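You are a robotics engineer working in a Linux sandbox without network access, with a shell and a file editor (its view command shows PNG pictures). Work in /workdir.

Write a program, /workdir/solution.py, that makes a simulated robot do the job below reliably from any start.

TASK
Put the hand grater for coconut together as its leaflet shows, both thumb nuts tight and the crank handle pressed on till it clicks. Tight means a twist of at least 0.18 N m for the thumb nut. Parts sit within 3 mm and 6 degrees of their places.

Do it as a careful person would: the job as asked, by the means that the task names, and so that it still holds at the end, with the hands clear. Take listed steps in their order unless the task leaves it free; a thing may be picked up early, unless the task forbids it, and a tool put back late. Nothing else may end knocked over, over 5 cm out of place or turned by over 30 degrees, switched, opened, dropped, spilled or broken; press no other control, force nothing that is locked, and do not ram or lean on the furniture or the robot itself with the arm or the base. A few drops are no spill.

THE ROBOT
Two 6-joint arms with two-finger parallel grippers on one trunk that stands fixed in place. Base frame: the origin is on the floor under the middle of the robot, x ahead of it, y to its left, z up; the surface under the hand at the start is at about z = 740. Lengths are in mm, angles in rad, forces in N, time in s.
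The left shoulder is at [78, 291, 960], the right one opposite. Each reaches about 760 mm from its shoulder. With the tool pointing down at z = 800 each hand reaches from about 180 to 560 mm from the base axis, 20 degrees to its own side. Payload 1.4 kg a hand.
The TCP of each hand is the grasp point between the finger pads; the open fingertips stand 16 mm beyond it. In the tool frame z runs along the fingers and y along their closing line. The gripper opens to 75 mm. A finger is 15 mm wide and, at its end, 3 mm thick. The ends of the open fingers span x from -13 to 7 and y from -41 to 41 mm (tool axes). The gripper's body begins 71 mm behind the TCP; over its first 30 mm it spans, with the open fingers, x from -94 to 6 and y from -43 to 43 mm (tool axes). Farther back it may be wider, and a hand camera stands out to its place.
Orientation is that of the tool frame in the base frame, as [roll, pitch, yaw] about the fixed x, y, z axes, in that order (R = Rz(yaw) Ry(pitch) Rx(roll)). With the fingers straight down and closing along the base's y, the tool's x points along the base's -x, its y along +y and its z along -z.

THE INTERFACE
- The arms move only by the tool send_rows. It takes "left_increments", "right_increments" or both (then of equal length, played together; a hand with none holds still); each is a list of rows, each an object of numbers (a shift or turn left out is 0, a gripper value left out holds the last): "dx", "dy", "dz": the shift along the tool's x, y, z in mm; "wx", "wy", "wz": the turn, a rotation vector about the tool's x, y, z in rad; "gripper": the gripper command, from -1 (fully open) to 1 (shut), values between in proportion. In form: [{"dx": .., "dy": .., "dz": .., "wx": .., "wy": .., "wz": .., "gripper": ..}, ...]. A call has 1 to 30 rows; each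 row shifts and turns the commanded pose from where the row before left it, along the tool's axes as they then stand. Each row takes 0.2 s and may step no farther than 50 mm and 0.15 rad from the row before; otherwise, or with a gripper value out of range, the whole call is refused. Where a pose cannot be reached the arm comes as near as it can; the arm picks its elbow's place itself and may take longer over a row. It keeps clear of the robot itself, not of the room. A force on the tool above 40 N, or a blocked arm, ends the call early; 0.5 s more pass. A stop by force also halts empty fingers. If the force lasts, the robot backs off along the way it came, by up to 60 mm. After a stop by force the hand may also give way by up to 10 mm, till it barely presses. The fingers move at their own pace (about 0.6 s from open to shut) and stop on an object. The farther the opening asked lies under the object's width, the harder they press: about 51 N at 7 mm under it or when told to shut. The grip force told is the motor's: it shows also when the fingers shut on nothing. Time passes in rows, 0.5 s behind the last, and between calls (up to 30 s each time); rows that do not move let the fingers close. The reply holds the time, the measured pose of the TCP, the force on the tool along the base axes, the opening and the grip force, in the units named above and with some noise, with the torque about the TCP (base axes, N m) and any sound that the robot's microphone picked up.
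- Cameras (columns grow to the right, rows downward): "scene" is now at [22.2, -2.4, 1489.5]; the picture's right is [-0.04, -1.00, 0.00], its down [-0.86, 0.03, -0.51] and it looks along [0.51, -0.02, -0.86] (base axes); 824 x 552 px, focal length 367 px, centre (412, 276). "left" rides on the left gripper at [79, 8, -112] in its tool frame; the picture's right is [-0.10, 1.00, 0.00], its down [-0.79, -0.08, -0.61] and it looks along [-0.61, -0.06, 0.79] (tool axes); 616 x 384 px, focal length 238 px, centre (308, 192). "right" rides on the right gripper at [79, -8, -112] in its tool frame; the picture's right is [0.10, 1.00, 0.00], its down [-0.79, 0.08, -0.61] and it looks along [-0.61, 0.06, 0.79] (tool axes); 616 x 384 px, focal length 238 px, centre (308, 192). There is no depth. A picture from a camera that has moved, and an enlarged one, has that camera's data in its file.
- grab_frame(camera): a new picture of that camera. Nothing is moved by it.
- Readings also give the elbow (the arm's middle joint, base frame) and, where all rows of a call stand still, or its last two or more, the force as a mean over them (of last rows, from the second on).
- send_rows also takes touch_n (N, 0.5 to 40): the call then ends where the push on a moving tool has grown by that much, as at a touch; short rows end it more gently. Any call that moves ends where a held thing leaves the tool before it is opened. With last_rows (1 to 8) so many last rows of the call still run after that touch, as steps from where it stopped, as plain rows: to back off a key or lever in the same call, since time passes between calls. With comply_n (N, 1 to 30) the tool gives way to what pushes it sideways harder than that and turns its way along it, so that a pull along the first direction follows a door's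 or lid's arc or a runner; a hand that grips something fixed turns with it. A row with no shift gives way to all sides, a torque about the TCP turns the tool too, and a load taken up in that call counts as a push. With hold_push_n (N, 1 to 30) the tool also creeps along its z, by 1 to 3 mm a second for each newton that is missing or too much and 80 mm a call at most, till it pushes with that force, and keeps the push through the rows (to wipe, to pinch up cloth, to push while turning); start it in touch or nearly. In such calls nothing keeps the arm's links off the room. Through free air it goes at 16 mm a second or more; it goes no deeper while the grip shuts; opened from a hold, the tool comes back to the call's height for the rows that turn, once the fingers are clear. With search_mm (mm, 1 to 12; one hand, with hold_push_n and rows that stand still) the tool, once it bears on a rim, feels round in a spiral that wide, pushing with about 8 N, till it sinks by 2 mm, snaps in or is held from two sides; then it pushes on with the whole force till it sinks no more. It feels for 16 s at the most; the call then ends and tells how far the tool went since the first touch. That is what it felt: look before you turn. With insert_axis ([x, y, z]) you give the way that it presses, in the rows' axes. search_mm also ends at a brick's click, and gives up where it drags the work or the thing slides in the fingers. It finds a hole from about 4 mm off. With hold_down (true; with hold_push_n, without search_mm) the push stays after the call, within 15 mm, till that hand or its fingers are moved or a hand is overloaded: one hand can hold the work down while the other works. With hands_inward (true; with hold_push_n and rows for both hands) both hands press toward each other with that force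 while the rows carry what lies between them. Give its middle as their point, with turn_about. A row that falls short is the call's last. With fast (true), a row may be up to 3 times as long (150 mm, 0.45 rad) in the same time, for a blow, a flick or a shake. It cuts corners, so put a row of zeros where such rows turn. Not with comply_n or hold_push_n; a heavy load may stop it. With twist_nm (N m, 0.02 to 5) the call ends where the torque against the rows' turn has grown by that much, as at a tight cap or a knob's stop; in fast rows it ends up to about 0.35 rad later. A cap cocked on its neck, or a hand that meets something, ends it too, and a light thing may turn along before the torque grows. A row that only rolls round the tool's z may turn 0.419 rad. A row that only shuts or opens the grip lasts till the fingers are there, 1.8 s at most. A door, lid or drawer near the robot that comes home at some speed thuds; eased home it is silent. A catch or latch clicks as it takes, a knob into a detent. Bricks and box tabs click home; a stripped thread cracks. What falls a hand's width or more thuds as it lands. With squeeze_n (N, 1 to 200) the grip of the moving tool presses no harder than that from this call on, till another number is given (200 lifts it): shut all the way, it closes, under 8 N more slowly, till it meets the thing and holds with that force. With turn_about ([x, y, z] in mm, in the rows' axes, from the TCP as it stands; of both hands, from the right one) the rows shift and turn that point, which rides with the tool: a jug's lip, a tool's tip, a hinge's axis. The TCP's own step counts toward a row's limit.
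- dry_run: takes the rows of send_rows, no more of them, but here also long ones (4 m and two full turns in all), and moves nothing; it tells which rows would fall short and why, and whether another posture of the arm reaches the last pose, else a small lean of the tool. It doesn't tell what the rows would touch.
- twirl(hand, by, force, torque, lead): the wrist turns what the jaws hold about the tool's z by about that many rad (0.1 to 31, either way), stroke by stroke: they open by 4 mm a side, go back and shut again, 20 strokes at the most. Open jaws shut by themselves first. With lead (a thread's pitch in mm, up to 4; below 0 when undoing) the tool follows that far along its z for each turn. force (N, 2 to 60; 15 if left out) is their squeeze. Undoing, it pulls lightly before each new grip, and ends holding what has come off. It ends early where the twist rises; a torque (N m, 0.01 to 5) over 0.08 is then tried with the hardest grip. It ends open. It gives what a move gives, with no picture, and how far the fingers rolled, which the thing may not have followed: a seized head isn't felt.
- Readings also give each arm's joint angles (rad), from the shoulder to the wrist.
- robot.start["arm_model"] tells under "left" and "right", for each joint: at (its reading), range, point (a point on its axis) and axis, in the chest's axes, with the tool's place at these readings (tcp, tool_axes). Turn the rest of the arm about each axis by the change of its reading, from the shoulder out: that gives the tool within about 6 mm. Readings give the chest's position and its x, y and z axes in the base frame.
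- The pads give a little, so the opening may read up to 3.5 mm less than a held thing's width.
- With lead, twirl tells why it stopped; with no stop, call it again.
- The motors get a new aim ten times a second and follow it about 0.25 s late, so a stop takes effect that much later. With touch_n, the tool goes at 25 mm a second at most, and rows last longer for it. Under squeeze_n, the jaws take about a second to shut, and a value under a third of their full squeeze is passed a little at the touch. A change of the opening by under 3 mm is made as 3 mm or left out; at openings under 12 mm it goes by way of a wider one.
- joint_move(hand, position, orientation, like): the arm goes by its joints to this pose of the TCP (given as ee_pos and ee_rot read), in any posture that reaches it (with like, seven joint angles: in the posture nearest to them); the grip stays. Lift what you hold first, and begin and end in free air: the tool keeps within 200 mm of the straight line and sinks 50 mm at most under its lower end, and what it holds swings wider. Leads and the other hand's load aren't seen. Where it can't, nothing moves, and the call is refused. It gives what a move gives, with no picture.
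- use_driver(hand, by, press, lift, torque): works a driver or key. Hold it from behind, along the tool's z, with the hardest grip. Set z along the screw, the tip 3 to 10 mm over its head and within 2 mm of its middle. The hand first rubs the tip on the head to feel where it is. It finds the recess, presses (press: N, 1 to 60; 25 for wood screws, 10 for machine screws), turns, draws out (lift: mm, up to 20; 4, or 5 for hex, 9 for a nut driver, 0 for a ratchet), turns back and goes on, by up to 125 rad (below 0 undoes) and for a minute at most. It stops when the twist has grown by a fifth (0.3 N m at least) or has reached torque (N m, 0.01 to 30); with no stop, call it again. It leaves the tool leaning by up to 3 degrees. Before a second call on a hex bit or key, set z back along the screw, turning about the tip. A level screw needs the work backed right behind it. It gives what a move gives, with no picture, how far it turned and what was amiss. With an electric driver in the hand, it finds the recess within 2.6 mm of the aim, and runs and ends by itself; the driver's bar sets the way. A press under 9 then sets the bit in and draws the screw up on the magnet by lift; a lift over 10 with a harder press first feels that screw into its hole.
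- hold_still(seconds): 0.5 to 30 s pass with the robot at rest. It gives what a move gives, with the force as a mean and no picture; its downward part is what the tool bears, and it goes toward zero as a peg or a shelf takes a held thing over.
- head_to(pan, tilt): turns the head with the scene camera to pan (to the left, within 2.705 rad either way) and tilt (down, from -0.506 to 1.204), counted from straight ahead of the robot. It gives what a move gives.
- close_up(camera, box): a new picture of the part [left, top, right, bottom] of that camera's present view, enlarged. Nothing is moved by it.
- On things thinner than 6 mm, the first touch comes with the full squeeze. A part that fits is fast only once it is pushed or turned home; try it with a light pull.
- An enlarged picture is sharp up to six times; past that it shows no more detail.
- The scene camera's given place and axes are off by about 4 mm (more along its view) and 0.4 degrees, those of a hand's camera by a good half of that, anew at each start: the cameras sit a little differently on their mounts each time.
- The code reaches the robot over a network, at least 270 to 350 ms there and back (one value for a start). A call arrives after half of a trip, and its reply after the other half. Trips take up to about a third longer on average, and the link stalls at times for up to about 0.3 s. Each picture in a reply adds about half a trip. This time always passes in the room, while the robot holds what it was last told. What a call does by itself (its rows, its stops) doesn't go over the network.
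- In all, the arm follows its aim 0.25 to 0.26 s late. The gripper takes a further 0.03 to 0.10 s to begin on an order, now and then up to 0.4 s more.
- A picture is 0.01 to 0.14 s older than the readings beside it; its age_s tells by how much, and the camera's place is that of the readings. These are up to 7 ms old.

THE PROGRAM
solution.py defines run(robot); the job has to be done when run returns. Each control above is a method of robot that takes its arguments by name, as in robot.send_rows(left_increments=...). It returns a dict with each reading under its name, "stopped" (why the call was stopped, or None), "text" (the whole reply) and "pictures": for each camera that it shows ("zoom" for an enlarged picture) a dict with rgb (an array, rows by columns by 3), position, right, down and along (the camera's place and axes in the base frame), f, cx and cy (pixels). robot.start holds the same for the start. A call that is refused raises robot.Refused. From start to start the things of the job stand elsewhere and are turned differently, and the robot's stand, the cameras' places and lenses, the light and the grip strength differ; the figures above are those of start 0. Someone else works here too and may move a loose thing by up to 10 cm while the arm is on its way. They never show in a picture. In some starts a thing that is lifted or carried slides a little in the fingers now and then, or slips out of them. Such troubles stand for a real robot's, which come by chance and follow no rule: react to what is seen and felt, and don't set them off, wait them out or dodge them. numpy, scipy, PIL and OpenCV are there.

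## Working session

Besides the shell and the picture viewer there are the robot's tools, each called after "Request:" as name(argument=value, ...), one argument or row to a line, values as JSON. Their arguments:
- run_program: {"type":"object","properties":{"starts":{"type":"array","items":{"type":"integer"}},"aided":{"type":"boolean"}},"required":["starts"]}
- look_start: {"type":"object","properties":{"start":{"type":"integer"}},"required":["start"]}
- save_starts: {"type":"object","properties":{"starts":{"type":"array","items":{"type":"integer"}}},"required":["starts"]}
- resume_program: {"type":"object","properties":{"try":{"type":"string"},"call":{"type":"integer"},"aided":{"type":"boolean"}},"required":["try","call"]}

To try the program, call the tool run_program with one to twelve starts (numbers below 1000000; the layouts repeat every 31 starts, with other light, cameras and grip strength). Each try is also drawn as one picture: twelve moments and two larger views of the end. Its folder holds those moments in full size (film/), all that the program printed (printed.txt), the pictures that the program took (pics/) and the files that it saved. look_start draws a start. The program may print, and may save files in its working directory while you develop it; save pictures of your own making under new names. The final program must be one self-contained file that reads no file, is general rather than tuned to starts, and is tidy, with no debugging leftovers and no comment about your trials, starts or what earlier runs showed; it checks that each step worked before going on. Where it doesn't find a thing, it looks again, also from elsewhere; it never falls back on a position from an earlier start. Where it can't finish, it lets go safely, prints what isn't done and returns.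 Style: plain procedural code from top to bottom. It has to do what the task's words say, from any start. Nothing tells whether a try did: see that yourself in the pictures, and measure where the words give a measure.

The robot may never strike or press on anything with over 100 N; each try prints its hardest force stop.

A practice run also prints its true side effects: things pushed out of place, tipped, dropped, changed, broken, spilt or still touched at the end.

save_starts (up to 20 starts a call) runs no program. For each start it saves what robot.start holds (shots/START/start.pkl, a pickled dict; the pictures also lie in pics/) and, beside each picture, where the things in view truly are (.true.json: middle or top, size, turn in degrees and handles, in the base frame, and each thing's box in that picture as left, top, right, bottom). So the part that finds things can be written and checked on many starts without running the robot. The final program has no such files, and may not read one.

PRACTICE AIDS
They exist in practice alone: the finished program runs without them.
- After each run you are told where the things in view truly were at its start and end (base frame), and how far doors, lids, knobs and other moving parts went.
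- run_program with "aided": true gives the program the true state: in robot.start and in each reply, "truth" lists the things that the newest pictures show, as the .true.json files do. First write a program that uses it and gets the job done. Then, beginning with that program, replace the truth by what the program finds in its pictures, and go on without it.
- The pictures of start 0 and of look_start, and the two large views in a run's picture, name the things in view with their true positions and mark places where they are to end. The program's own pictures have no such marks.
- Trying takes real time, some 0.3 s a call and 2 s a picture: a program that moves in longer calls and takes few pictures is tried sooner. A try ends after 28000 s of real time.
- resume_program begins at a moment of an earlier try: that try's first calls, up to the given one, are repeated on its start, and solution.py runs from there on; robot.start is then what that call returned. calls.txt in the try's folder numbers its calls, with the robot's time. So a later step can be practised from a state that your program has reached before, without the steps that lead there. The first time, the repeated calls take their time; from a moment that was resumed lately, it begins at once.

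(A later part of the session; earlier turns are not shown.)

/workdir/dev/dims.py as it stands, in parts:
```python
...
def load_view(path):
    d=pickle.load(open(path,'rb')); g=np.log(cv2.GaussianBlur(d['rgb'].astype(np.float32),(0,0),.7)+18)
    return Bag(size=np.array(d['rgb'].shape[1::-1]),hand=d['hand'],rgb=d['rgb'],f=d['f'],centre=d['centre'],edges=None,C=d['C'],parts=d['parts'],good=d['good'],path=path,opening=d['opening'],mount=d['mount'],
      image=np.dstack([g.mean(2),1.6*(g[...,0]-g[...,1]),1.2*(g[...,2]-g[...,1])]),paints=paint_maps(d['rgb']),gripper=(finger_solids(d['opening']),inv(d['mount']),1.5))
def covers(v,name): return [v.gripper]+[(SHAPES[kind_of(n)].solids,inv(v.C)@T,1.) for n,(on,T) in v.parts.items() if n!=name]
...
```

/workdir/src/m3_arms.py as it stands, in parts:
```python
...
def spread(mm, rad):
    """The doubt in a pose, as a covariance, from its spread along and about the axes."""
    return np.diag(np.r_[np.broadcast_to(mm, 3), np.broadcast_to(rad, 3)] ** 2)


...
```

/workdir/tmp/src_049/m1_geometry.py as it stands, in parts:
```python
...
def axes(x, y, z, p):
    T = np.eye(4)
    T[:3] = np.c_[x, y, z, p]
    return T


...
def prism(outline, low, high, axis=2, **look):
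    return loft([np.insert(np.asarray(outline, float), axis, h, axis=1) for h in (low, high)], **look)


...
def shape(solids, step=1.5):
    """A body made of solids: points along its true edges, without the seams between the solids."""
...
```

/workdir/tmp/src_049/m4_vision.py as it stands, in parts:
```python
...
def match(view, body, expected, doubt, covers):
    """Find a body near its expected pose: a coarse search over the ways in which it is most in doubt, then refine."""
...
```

View /workdir/tmp/a.png

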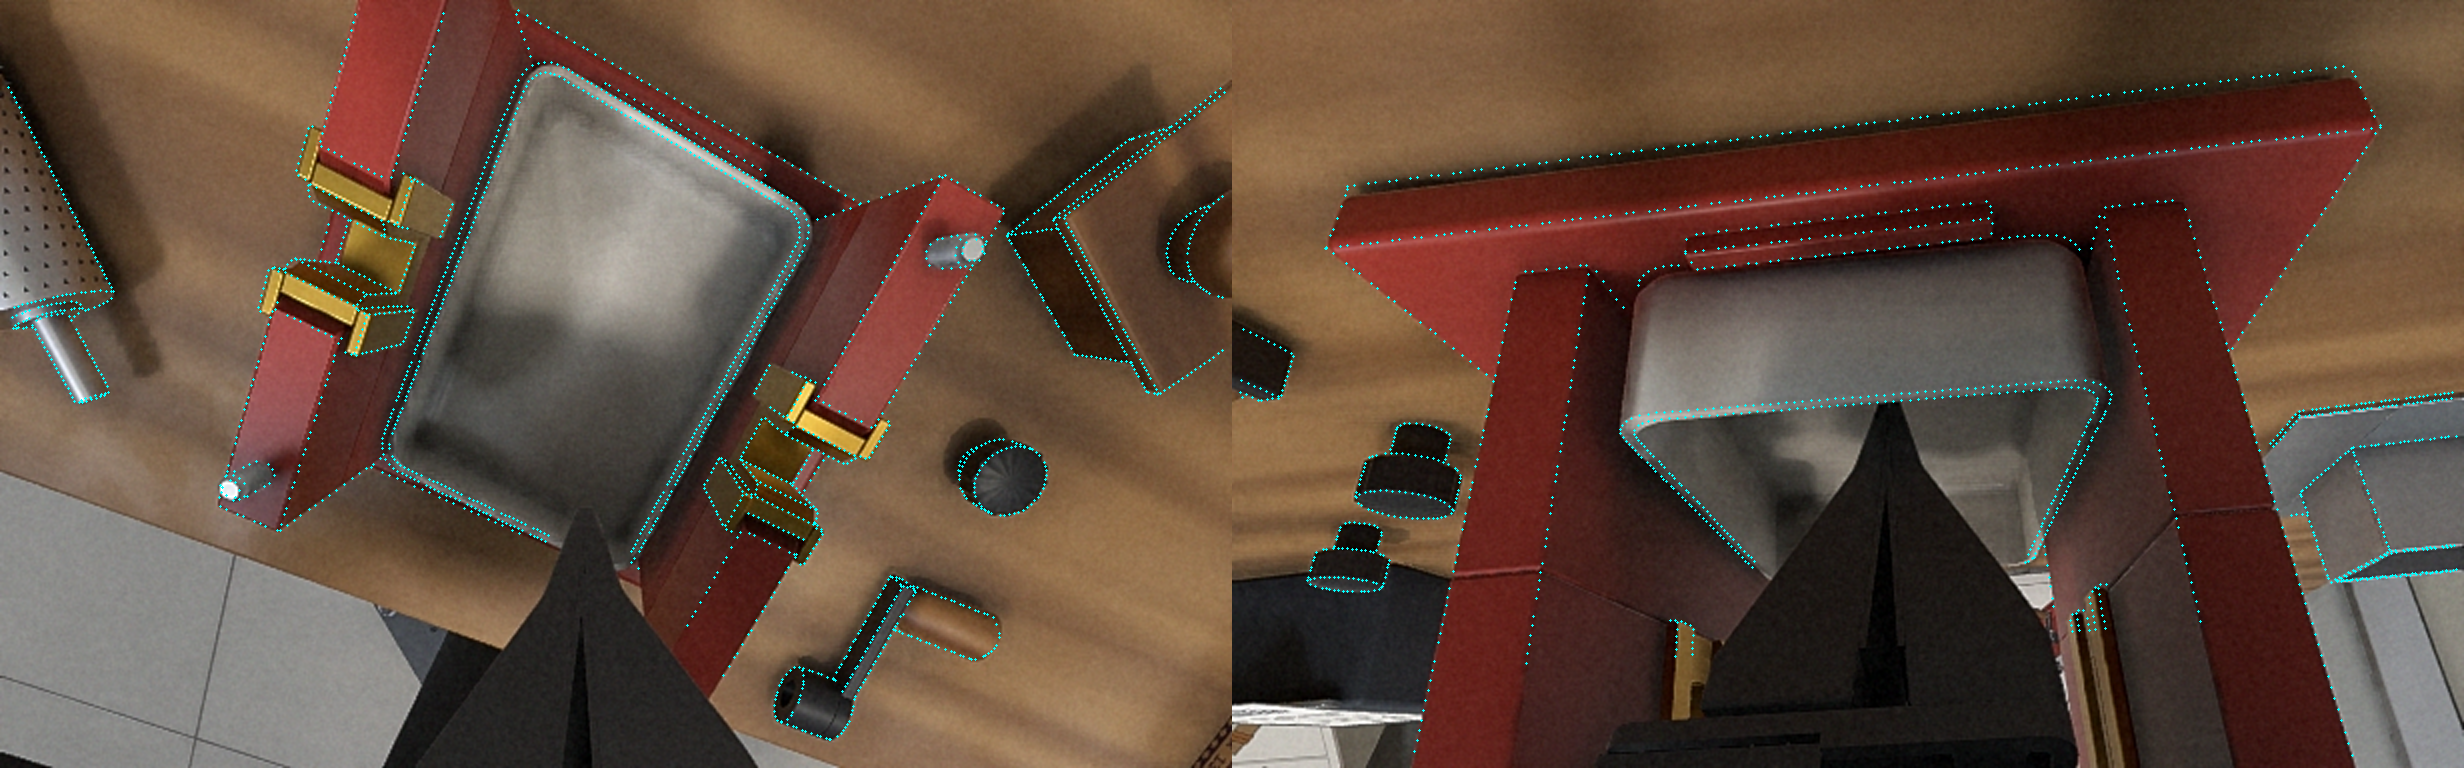

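```bash
cd /workdir; sed -n 1,120p src/m4_vision.py; sed -n 60,133p src/m1_geometry.py
```

```text
# ---------------------------------------------------------------- measuring a part in a picture

FINEST = dict(nut=1.7, pusher=1.4)  # pixels a mm at which knurled and rounded edges still look plain


def project(view, P):
    return P[..., :2] / np.maximum(P[..., 2:], 1) * view.f + view.centre


def paint_maps(rgb):
    """For each paint, the pixels that may show it."""
    r, g, b = np.moveaxis(np.log(cv2.GaussianBlur(rgb.astype(np.float32), (0, 0), .9) + 6), 2, 0)
    rosy, warm, light = r + b - 2 * g, r - b, (r + g + b) / 3
    plain = np.abs(rosy) < .26
    red, brass = (rosy > .22) & (r - g > .35), (rosy < -.24) & (warm > .75)
    black = np.where(light < 3.6, ~red & ~brass, (warm < .42) & plain & (light < 4.45))
    return np.array([red, brass, black, (warm < .42) & plain & (light > 3.7), (warm > .26) & plain & (light > 3.3)])


def as_view(hand, picture):
    """A picture made ready for measuring: log brightness, log colour, and the gripper that hides part of it."""
    fade(hand)
    g = np.log(cv2.GaussianBlur(picture['rgb'].astype(np.float32), (0, 0), .7) + 18)
    return Bag(hand=hand, rgb=picture['rgb'], f=picture['f'], centre=np.array([picture['cx'], picture['cy']]) - .5,
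               image=np.dstack([g.mean(2), 1.6 * (g[..., 0] - g[..., 1]), 1.2 * (g[..., 2] - g[..., 1])]), edges=None,
               paints=paint_maps(picture['rgb']), joints=read_joints(hand), size=np.array(g.shape[1::-1]),
               gripper=(finger_solids(now.reply[hand + '_gripper_width']), inv(mount(hand)), 1.5))


def shrunk(view, scale):
    if scale >= 1:
        return view
    rgb = cv2.resize(view.rgb, None, fx=scale, fy=scale, interpolation=cv2.INTER_AREA)
    return as_view(view.hand, dict(rgb=rgb, f=view.f * scale, cx=(view.centre[0] + .5) * scale, cy=(view.centre[1] + .5) * scale))


def pixels(maps, layer, u):
    u = np.round(u).astype(int)
    return maps[layer, u[..., 1].clip(0, maps.shape[1] - 1), u[..., 0].clip(0, maps.shape[2] - 1)]


def edge_maps(view):
    """For eight directions, how clear an edge runs across that direction at each pixel."""
    if view.edges is None:
        gx, gy = [cv2.Sobel(view.image, cv2.CV_32F, a, 1 - a) / 4 for a in (1, 0)]
        xx, xy, yy = np.sum(gx * gx, 2), np.sum(gx * gy, 2), np.sum(gy * gy, 2)
        g = [np.sqrt(np.maximum(xx * c * c + 2 * xy * c * s + yy * s * s, 0))
             for c, s in np.float32([(np.cos(a), np.sin(a)) for a in np.arange(8) * np.pi / 8])]
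        g = [np.maximum(g[k] - 1.5 * g[k - 4], 0) for k in range(8)]
        view.edges = np.array([cv2.GaussianBlur(cv2.dilate(e / (e + .1), np.ones((2, 2))), (0, 0), 1.1) for e in g])
    return view.edges


def edge_points(view, body, T, covers, spacing=4.):
    """The edges of a body at T (camera axes) that show: points in its axes, pixels and outward normals."""
    eye = inv(T)[:3, 3]
    f1, f2 = np.sum((eye - body.p) * body.n1, 1) > 0, np.sum((eye - body.p) * body.n2, 1) > 0
    i = np.flatnonzero((f1 != f2) | (body.sharp & f1))
    sight = unit(eye - body.p[i])
    corner, out = unit(body.n1[i] + body.n2[i]), unit(np.cross(body.t[i], sight))
    out *= np.where(np.sum(out * corner, 1) < 0, -1, 1)[:, None]
    rim = (f1 != f2)[i] & ~body.hollow[i]
    P = body.p[i] + body.bevel[i, None] * (
        np.where(rim[:, None], out, corner) - corner / np.maximum(np.sum(corner * body.n1[i], 1), .3)[:, None])
    C = apply(T, P)
    u = project(view, C)
    run = (project(view, C + .1 * body.t[i] @ T[:3, :3].T) - u) * 10
    good = ((C[:, 2] > 20) & (u > 3).all(1) & (u < view.size - 4).all(1)
            & (np.abs(np.sum(sight * body.t[i], 1)) < .97))
    length = norm(run, axis=1) * body.length[i] * good
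    k = np.flatnonzero(np.diff(np.floor(np.cumsum(length) / max(spacing, length.sum() / 900)), prepend=0) > 0)
    k = k[~hidden(body.solids, body.p[i[k]], eye, -.15)]
    for solids, S, margin in covers:
        k = k[~hidden(solids, apply(inv(S), C[k]), inv(S)[:3, 3], margin)]
    n = unit(run[k, ::-1] * (1, -1))
    n *= np.where(np.sum(n * (project(view, C[k] + .1 * out[k] @ T[:3, :3].T) - u[k]), 1) < 0, -1, 1)[:, None]
    g = np.c_[n, -np.sum(n * C[k, :2], 1) / C[k, 2]] * (view.f / C[k, 2:]) @ T[:3, :3]
    return Bag(P=P[k], u=u[k], n=n, rim=rim[k], paint=body.paint[i[k]], slope=np.c_[g, np.cross(P[k], g)])


def edges_near(view, points, reach):
    """Offsets and strengths of the clearest edges along each point's normal."""
    steps = np.arange(-reach - 2, reach + 3)[None, :, None] * points.n[:, None] + points.u[:, None]
    along = points.n[:, None, ::-1] * (1, -1)
    line = sum(cv2.remap(view.image, np.float32(steps + k * along), None, cv2.INTER_LINEAR, borderMode=cv2.BORDER_REPLICATE)
               for k in range(-2, 3)) / 5
    g = norm(line[:, 2:] - line[:, :-2], axis=2)
    # An edge's strength is a ratio of brightness, but its place is where the plain brightness is steepest.
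    steep = g * np.exp((line[:, 2:, 0] + line[:, :-2, 0]) / 2)
    a, b, c = steep[:, :-2], steep[:, 1:-1], steep[:, 2:]
    peak = np.where((b > a) & (b >= c), g[:, 1:-1], 0)
    offset = np.arange(-reach, reach + 1) + np.clip(.5 * (a - c) / np.minimum(a - 2 * b + c, -1e-6), -.5, .5)
    best = np.argsort(-peak, 1)[:, :4]
    peak = np.take_along_axis(peak, best, 1)
    return np.take_along_axis(offset, best, 1), peak ** 2 / (peak ** 2 + .06 ** 2)


def edge_score(view, u, n):
    """How well sets of pixels u lie on edges that have the normals n."""
    return pixels(edge_maps(view), np.round(np.arctan2(n[:, 1], n[:, 0]) * 8 / np.pi).astype(int) % 8, u).mean(-1)


def refine(view, body, T, expected, doubt, covers):
    """Draw the body from T onto the picture's edges. It is expected at a pose with that covariance."""
    for reach, blur in ((7, 2.4), (4, 1.2), (3, .8)):
        points = edge_points(view, body, T, covers)
        if len(points.u) < 12:
            return None
        offset, strength = edges_near(view, points, reach)
        J, prior, d = points.slope, untwist(inv(T) @ expected), np.zeros(6)
        for width in blur * np.linspace(1.6, 1, 5):
            w = strength * np.exp(-.5 * ((offset - (J @ d)[:, None]) / width) ** 2)
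            w /= w.sum(1, keepdims=True) + .15
            weight, pull = .3 / width ** 2 * (J.T * w.sum(1)) @ J, .3 / width ** 2 * J.T @ (w * offset).sum(1)
            d = prior + doubt @ np.linalg.solve(np.eye(6) + weight @ doubt, pull - weight @ prior)
        T = T @ twist(d)
    # Neighbouring points share the model's faults, so many of them tell no more than a few.
    trust = min(1, 70 / len(w)) / (1 + (.25 * view.f / np.median(apply(T, points.P)[:, 2])) ** 2)
    weight, pull = trust * weight, trust * (pull - weight @ d + weight @ untwist(inv(expected) @ T))
    strained = np.linalg.solve(np.eye(6) + weight @ doubt, pull)
    corners, after = rings.reshape(-1, 3), np.roll(rings, -1, 1)
    middle = corners.mean(0)
    sides = unit(np.cross(after[1:] - rings[:-1], rings[1:] - after[:-1]))
    sides *= np.sign(np.sum(sides * (rings[:-1] + after[1:] - 2 * middle), -1))[..., None]
    caps = [unit(np.cross(ring, np.roll(ring, -1, 0)).sum(0)) for ring in (rings[0], rings[-1])]
    caps = [n * np.sign(n @ (ring.mean(0) - middle)) for n, ring in zip(caps, (rings[0], rings[-1]))]
    faces = np.concatenate([np.tile(caps[0], rings[:1, :, :1].shape), sides, np.tile(caps[1], rings[:1, :, :1].shape)])
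    a, b, n1, n2 = [np.concatenate(pair).reshape(-1, 3) for pair in (
        (rings, rings[:-1]), (after, rings[1:]), (faces[:-1], np.roll(sides, 1, 1)), (faces[1:], sides))]
    normals = np.concatenate([sides.reshape(-1, 3), caps])
    return Bag(a=a, b=b, n1=n1, n2=n2, sharp=np.sum(n1 * n2, 1) < np.cos(crease), normals=normals,
               offsets=(corners @ normals.T).max(0), corners=corners, middle=middle,
               radius=norm(corners - middle, axis=1).max(), paint=paint, bevel=bevel)


def prism(outline, low, high, axis=2, **look):
    return loft([np.insert(np.asarray(outline, float), axis, h, axis=1) for h in (low, high)], **look)


def box(x0, x1, y0, y1, z0, z1, **look):
    return prism([(x0, y0), (x1, y0), (x1, y1), (x0, y1)], z0, z1, **look)


def lathe(profile, at=(0, 0), axis=2, sides=24, **look):
    """A round solid from (height, radius) pairs."""
    t = np.arange(sides) * 2 * np.pi / sides
    return loft([np.insert(np.c_[np.cos(t), np.sin(t)] * r + at, axis, h, axis=1) for h, r in profile], **look)


def clearance(solids, P, far=40.):
    """About how far each point lies outside the solids (below 0 inside), up to far."""
    d = np.full(len(P), far)
    for s in solids:
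        near = np.flatnonzero(np.sum((P - s.middle) ** 2, 1) < (s.radius + far) ** 2)
        if len(near):
            d[near] = np.minimum(d[near], (P[near] @ s.normals.T - s.offsets).max(1))
    return d


def hidden(solids, P, eye, margin):
    """Which of the sight lines from P to eye pass through a solid that is grown by margin."""
    hit = np.zeros(len(P), bool)
    rays = unit(P - eye)
    for s in solids:
        to = s.middle - eye
        near = np.flatnonzero(~hit & (to @ to - (rays @ to) ** 2 < (s.radius + 2 * abs(margin)) ** 2))
        if len(near):
            a, b = P[near] @ s.normals.T - s.offsets - margin, s.normals @ eye - s.offsets - margin
            t = a / np.where(np.abs(a - b) < 1e-9, 1e-9, a - b)
            enter = np.where(a > 0, np.where(b <= 0, t, 9), 0).max(1)
            hit[near] = enter < np.where((a <= 0) & (b > 0), t, 1).min(1)
    return hit


def shape(solids, step=1.5):
    """A body made of solids: points along its true edges, without the seams between the solids."""
    columns = []
    for s in solids:
        length = norm(s.b - s.a, axis=1)
        count = np.maximum(1, np.round(length / step)).astype(int)
        e = np.repeat(np.arange(len(count)), count)
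        along = (np.concatenate([np.arange(k) for k in count]) + .5) / count[e]
        columns.append((s.a[e] + along[:, None] * (s.b - s.a)[e], unit(s.b - s.a)[e], s.n1[e], s.n2[e], s.sharp[e],
                        (length / count)[e], np.full(len(e), s.bevel), np.full(len(e), PAINTS.index(s.paint))))
    p, t, n1, n2, sharp, length, bevel, paint = [np.concatenate(c) for c in zip(*columns)]
    hollow, left, right = [clearance(solids, p + .2 * unit(d), 1.) < 0 for d in (n1 + n2, n1 - n2, n2 - n1)]
    k = np.where(hollow, (left != right) & sharp, ~left & ~right)
    corners = np.concatenate([s.corners for s in solids])
    dots = np.concatenate([corners, p[k]])
    return Bag(solids=solids, corners=corners, dots=dots[np.unique(np.round(dots / 6), axis=0, return_index=True)[1]],
               p=p[k], t=t[k], n1=n1[k], n2=n2[k], sharp=sharp[k], length=length[k], bevel=(bevel * ~hollow)[k],
               hollow=hollow[k], paint=paint[k])
```

```bash
cd /workdir; cat > tmp/c3.py <<'E'
exec(open('/workdir/dev/dims.py').read())
import re
def rounded(x, y, r):
    t = np.linspace(0, np.pi / 2, 5)
    return np.concatenate([np.c_[np.cos(t + k * np.pi / 2), np.sin(t + k * np.pi / 2)] * r + (a * (x - r), b * (y - r)) for k, (a, b) in enumerate([(1, 1), (-1, 1), (-1, -1), (1, -1)])])
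SOL=shape([prism(rounded(48,65,9.5),1.6,36,bevel=.15)])
for run in sorted(glob.glob('runs/050_start*')):
    prev=None;seen=None
    for l in open(run+'/dbg.txt'):
        m=re.match(r'\[(\d+)\|\d+\] pan after \[(.*?)\]',l)
        if m: prev=m[2].split()[:2]; seen=None
        if ' TOW ' in l: prev=None; seen=None
        m=re.match(r'\[(\d+)\|\d+\] pan from above \[(.*?)\]',l)
        if m and not seen:
            seen=1
            v=load_view(f'{run}/ov/{int(m[1]):04d}.pkl'); F=v.parts['frame'][1]; P=v.parts['pan'][1]
            R=inv(F)@P; R0=axes(*R[:3,:3].T,(0,0,18)); res=[]
            for body,lum in ((SOL,1),(SOL,.3),(SHAPES['pan'],.3)):
                w=Bag(**vars(v)); w.image=v.image*np.float32((lum,1,1)); w.edges=None
                f=match(w,body,inv(v.C)@F@R0,spread((2.5,2.5,.1),(.001,.001,.02)),covers(v,'pan'))
                res.append(f"{(inv(F)@v.C@f.T)[:2,3]} q{f.quality:.2f} p{f.painted:.2f} n{len(f.points.u)}")
            print(run[-2:],m[1],'low',prev,'top',m[2].split()[:2],'|',*res)
E
python tmp/c3.py
```

```text
63 112 low ['-0.15', '-0.74'] top ['-0.28', '-0.63'] | [-0.26 -0.65] q0.69 p1.00 n235 [-0.18 -0.71] q0.80 p1.00 n235 [-0.21 -0.68] q0.68 p1.00 n420
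63 248 low None top ['1.47', '0.26'] | [4.69 0.24] q0.72 p0.95 n119 [-0.15  0.03] q0.77 p1.00 n170 [-0.08  0.19] q0.50 p0.98 n333
65 158 low ['0.84', '-0.82'] top ['0.71', '-0.5'] | [ 0.7  -0.54] q0.72 p1.00 n242 [ 0.56 -0.55] q0.80 p1.00 n242 [ 0.66 -0.53] q0.66 p1.00 n431
65 312 low None top ['1.58', '-2.29'] | [ 1.57 -2.43] q0.82 p1.00 n172 [ 1.51 -2.58] q0.84 p1.00 n172 [ 1.51 -2.46] q0.63 p1.00 n339
65 328 low ['-0.49', '0.76'] top ['-0.72', '0.13'] | [-0.69  0.06] q0.83 p1.00 n164 [-0.87 -0.14] q0.85 p1.00 n164 [-0.88 -0.01] q0.62 p1.00 n320
66 131 low ['0.29', '0.68'] top ['0.7', '1.49'] | [0.59 1.44] q0.80 p1.00 n168 [0.53 1.24] q0.84 p1.00 n169 [0.56 1.38] q0.65 p0.99 n331
66 178 low None top ['2.7', '-0.24'] | [ 0.52 -0.45] q0.71 p1.00 n194 [ 0.76 -0.47] q0.80 p1.00 n194 [ 0.6  -0.39] q0.60 p0.97 n381
66 192 low ['0.68', '-0.46'] top ['2.46', '-0.15'] | [-4.61 -0.17] q0.75 p0.96 n143 [ 0.54 -0.3 ] q0.80 p1.00 n192 [ 0.36 -0.24] q0.60 p0.98 n378
66 206 low ['0.38', '-0.42'] top ['-0.4', '-0.18'] | [-0.04 -0.36] q0.70 p1.00 n195 [ 0.2  -0.39] q0.79 p1.00 n195 [ 0.04 -0.27] q0.60 p0.98 n383
67 126 low ['-0.62', '-1.39'] top ['-0.33', '-0.'] | [-0.4   0.09] q0.84 p1.00 n176 [-0.43  0.1 ] q0.85 p1.00 n176 [-0.32  0.08] q0.65 p0.97 n347
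67 289 low None top ['0.15', '-1.46'] | [ 0.36 -1.57] q0.75 p1.00 n169 [ 0.49 -1.63] q0.81 p1.00 n168 [ 0.43 -1.59] q0.60 p0.99 n336
68 116 low ['0.69', '-1.07'] top ['0.55', '-0.73'] | [ 0.51 -0.74] q0.74 p1.00 n236 [ 0.59 -0.74] q0.82 p1.00 n228 [ 0.55 -0.75] q0.73 p1.00 n415
68 299 low None top ['2.38', '0.84'] | [0.5  0.92] q0.69 p1.00 n168 [0.76 0.76] q0.79 p1.00 n168 [2.6  0.82] q0.58 p0.93 n323
68 313 low ['0.06', '0.55'] top ['1.93', '0.55'] | [-0.24  0.54] q0.70 p1.00 n164 [0.26 0.36] q0.78 p1.00 n164 [2.19 0.43] q0.56 p0.93 n323
68 327 low ['0.08', '-0.21'] top ['1.8', '0.26'] | [-0.35  0.27] q0.68 p1.00 n164 [0.12 0.09] q0.77 p1.00 n165 [2.08 0.16] q0.56 p0.87 n323
70 125 low ['0.28', '-0.77'] top ['2.', '-0.04'] | [ 1.81 -0.04] q0.86 p1.00 n98 [ 1.2  -0.06] q0.84 p1.00 n98 [ 1.27 -0.1 ] q0.58 p0.72 n196
70 141 low ['-0.41', '-1.14'] top ['0.83', '0.25'] | [0.63 0.24] q0.86 p1.00 n99 [-0.    0.23] q0.84 p1.00 n99 [0.07 0.21] q0.57 p0.73 n197
70 330 low None top ['3.23', '-2.76'] | [ 2.97 -2.9 ] q0.79 p1.00 n190 [ 1.88 -2.93] q0.83 p1.00 n190 [ 1.86 -2.95] q0.61 p0.98 n373
70 344 low ['0.32', '0.38'] top ['-1.38', '-0.33'] | [-0.8  -0.36] q0.75 p1.00 n191 [-0.73 -0.44] q0.82 p1.00 n191 [-0.79 -0.44] q0.62 p0.98 n375
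71 113 low ['-0.74', '-0.97'] top ['-0.96', '0.11'] | [-0.87  0.13] q0.72 p1.00 n164 [-0.9  -0.07] q0.82 p1.00 n165 [-0.93  0.06] q0.60 p0.99 n325
73 128 low ['0.05', '0.59'] top ['0.29', '0.28'] | [0.1  0.18] q0.74 p1.00 n169 [-0.39 -0.07] q0.74 p1.00 n168 [0.05 0.12] q0.55 p0.94 n333
73 244 low None top ['0.49', '1.18'] | [0.43 1.14] q0.78 p1.00 n170 [0.54 1.14] q0.82 p1.00 n171 [0.51 1.16] q0.64 p1.00 n335
77 110 low ['0.88', '-0.48'] top ['1.12', '-0.03'] | [ 1.14 -0.08] q0.78 p1.00 n193 [ 1.22 -0.16] q0.82 p1.00 n194 [ 1.14 -0.09] q0.70 p1.00 n382
77 295 low None top ['3.47', '0.16'] | [1.65 0.19] q0.78 p0.99 n156 [1.81 0.22] q0.83 p0.99 n160 [1.72 0.18] q0.58 p0.77 n323
78 119 low ['-0.38', '-0.21'] top ['0.45', '0.03'] | [-1.21 -0.1 ] q0.77 p1.00 n170 [-1.1  -0.42] q0.79 p1.00 n169 [-1.15 -0.2 ] q0.56 p0.97 n335
78 166 low None top ['0.54', '-1.13'] | [-1.16 -1.31] q0.75 p1.00 n166 [-1.08 -1.59] q0.79 p1.00 n165 [-1.12 -1.37] q0.56 p0.99 n326
79 150 low ['-0.66', '-0.21'] top ['-0.55', '-0.22'] | [-0.5  -0.23] q0.80 p1.00 n173 [-0.58 -0.38] q0.83 p1.00 n173 [-0.57 -0.31] q0.61 p0.99 n337
80 124 low ['-0.33', '0.33'] top ['-1.31', '0.89'] | [-1.23  0.81] q0.79 p1.00 n166 [-1.17  0.65] q0.82 p1.00 n166 [-1.28  0.78] q0.61 p0.88 n324
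80 170 low None top ['-0.35', '-0.73'] | [-0.09 -0.88] q0.79 p1.00 n169 [ 0.01 -1.  ] q0.82 p1.00 n169 [-0.03 -0.91] q0.63 p0.98 n333
```

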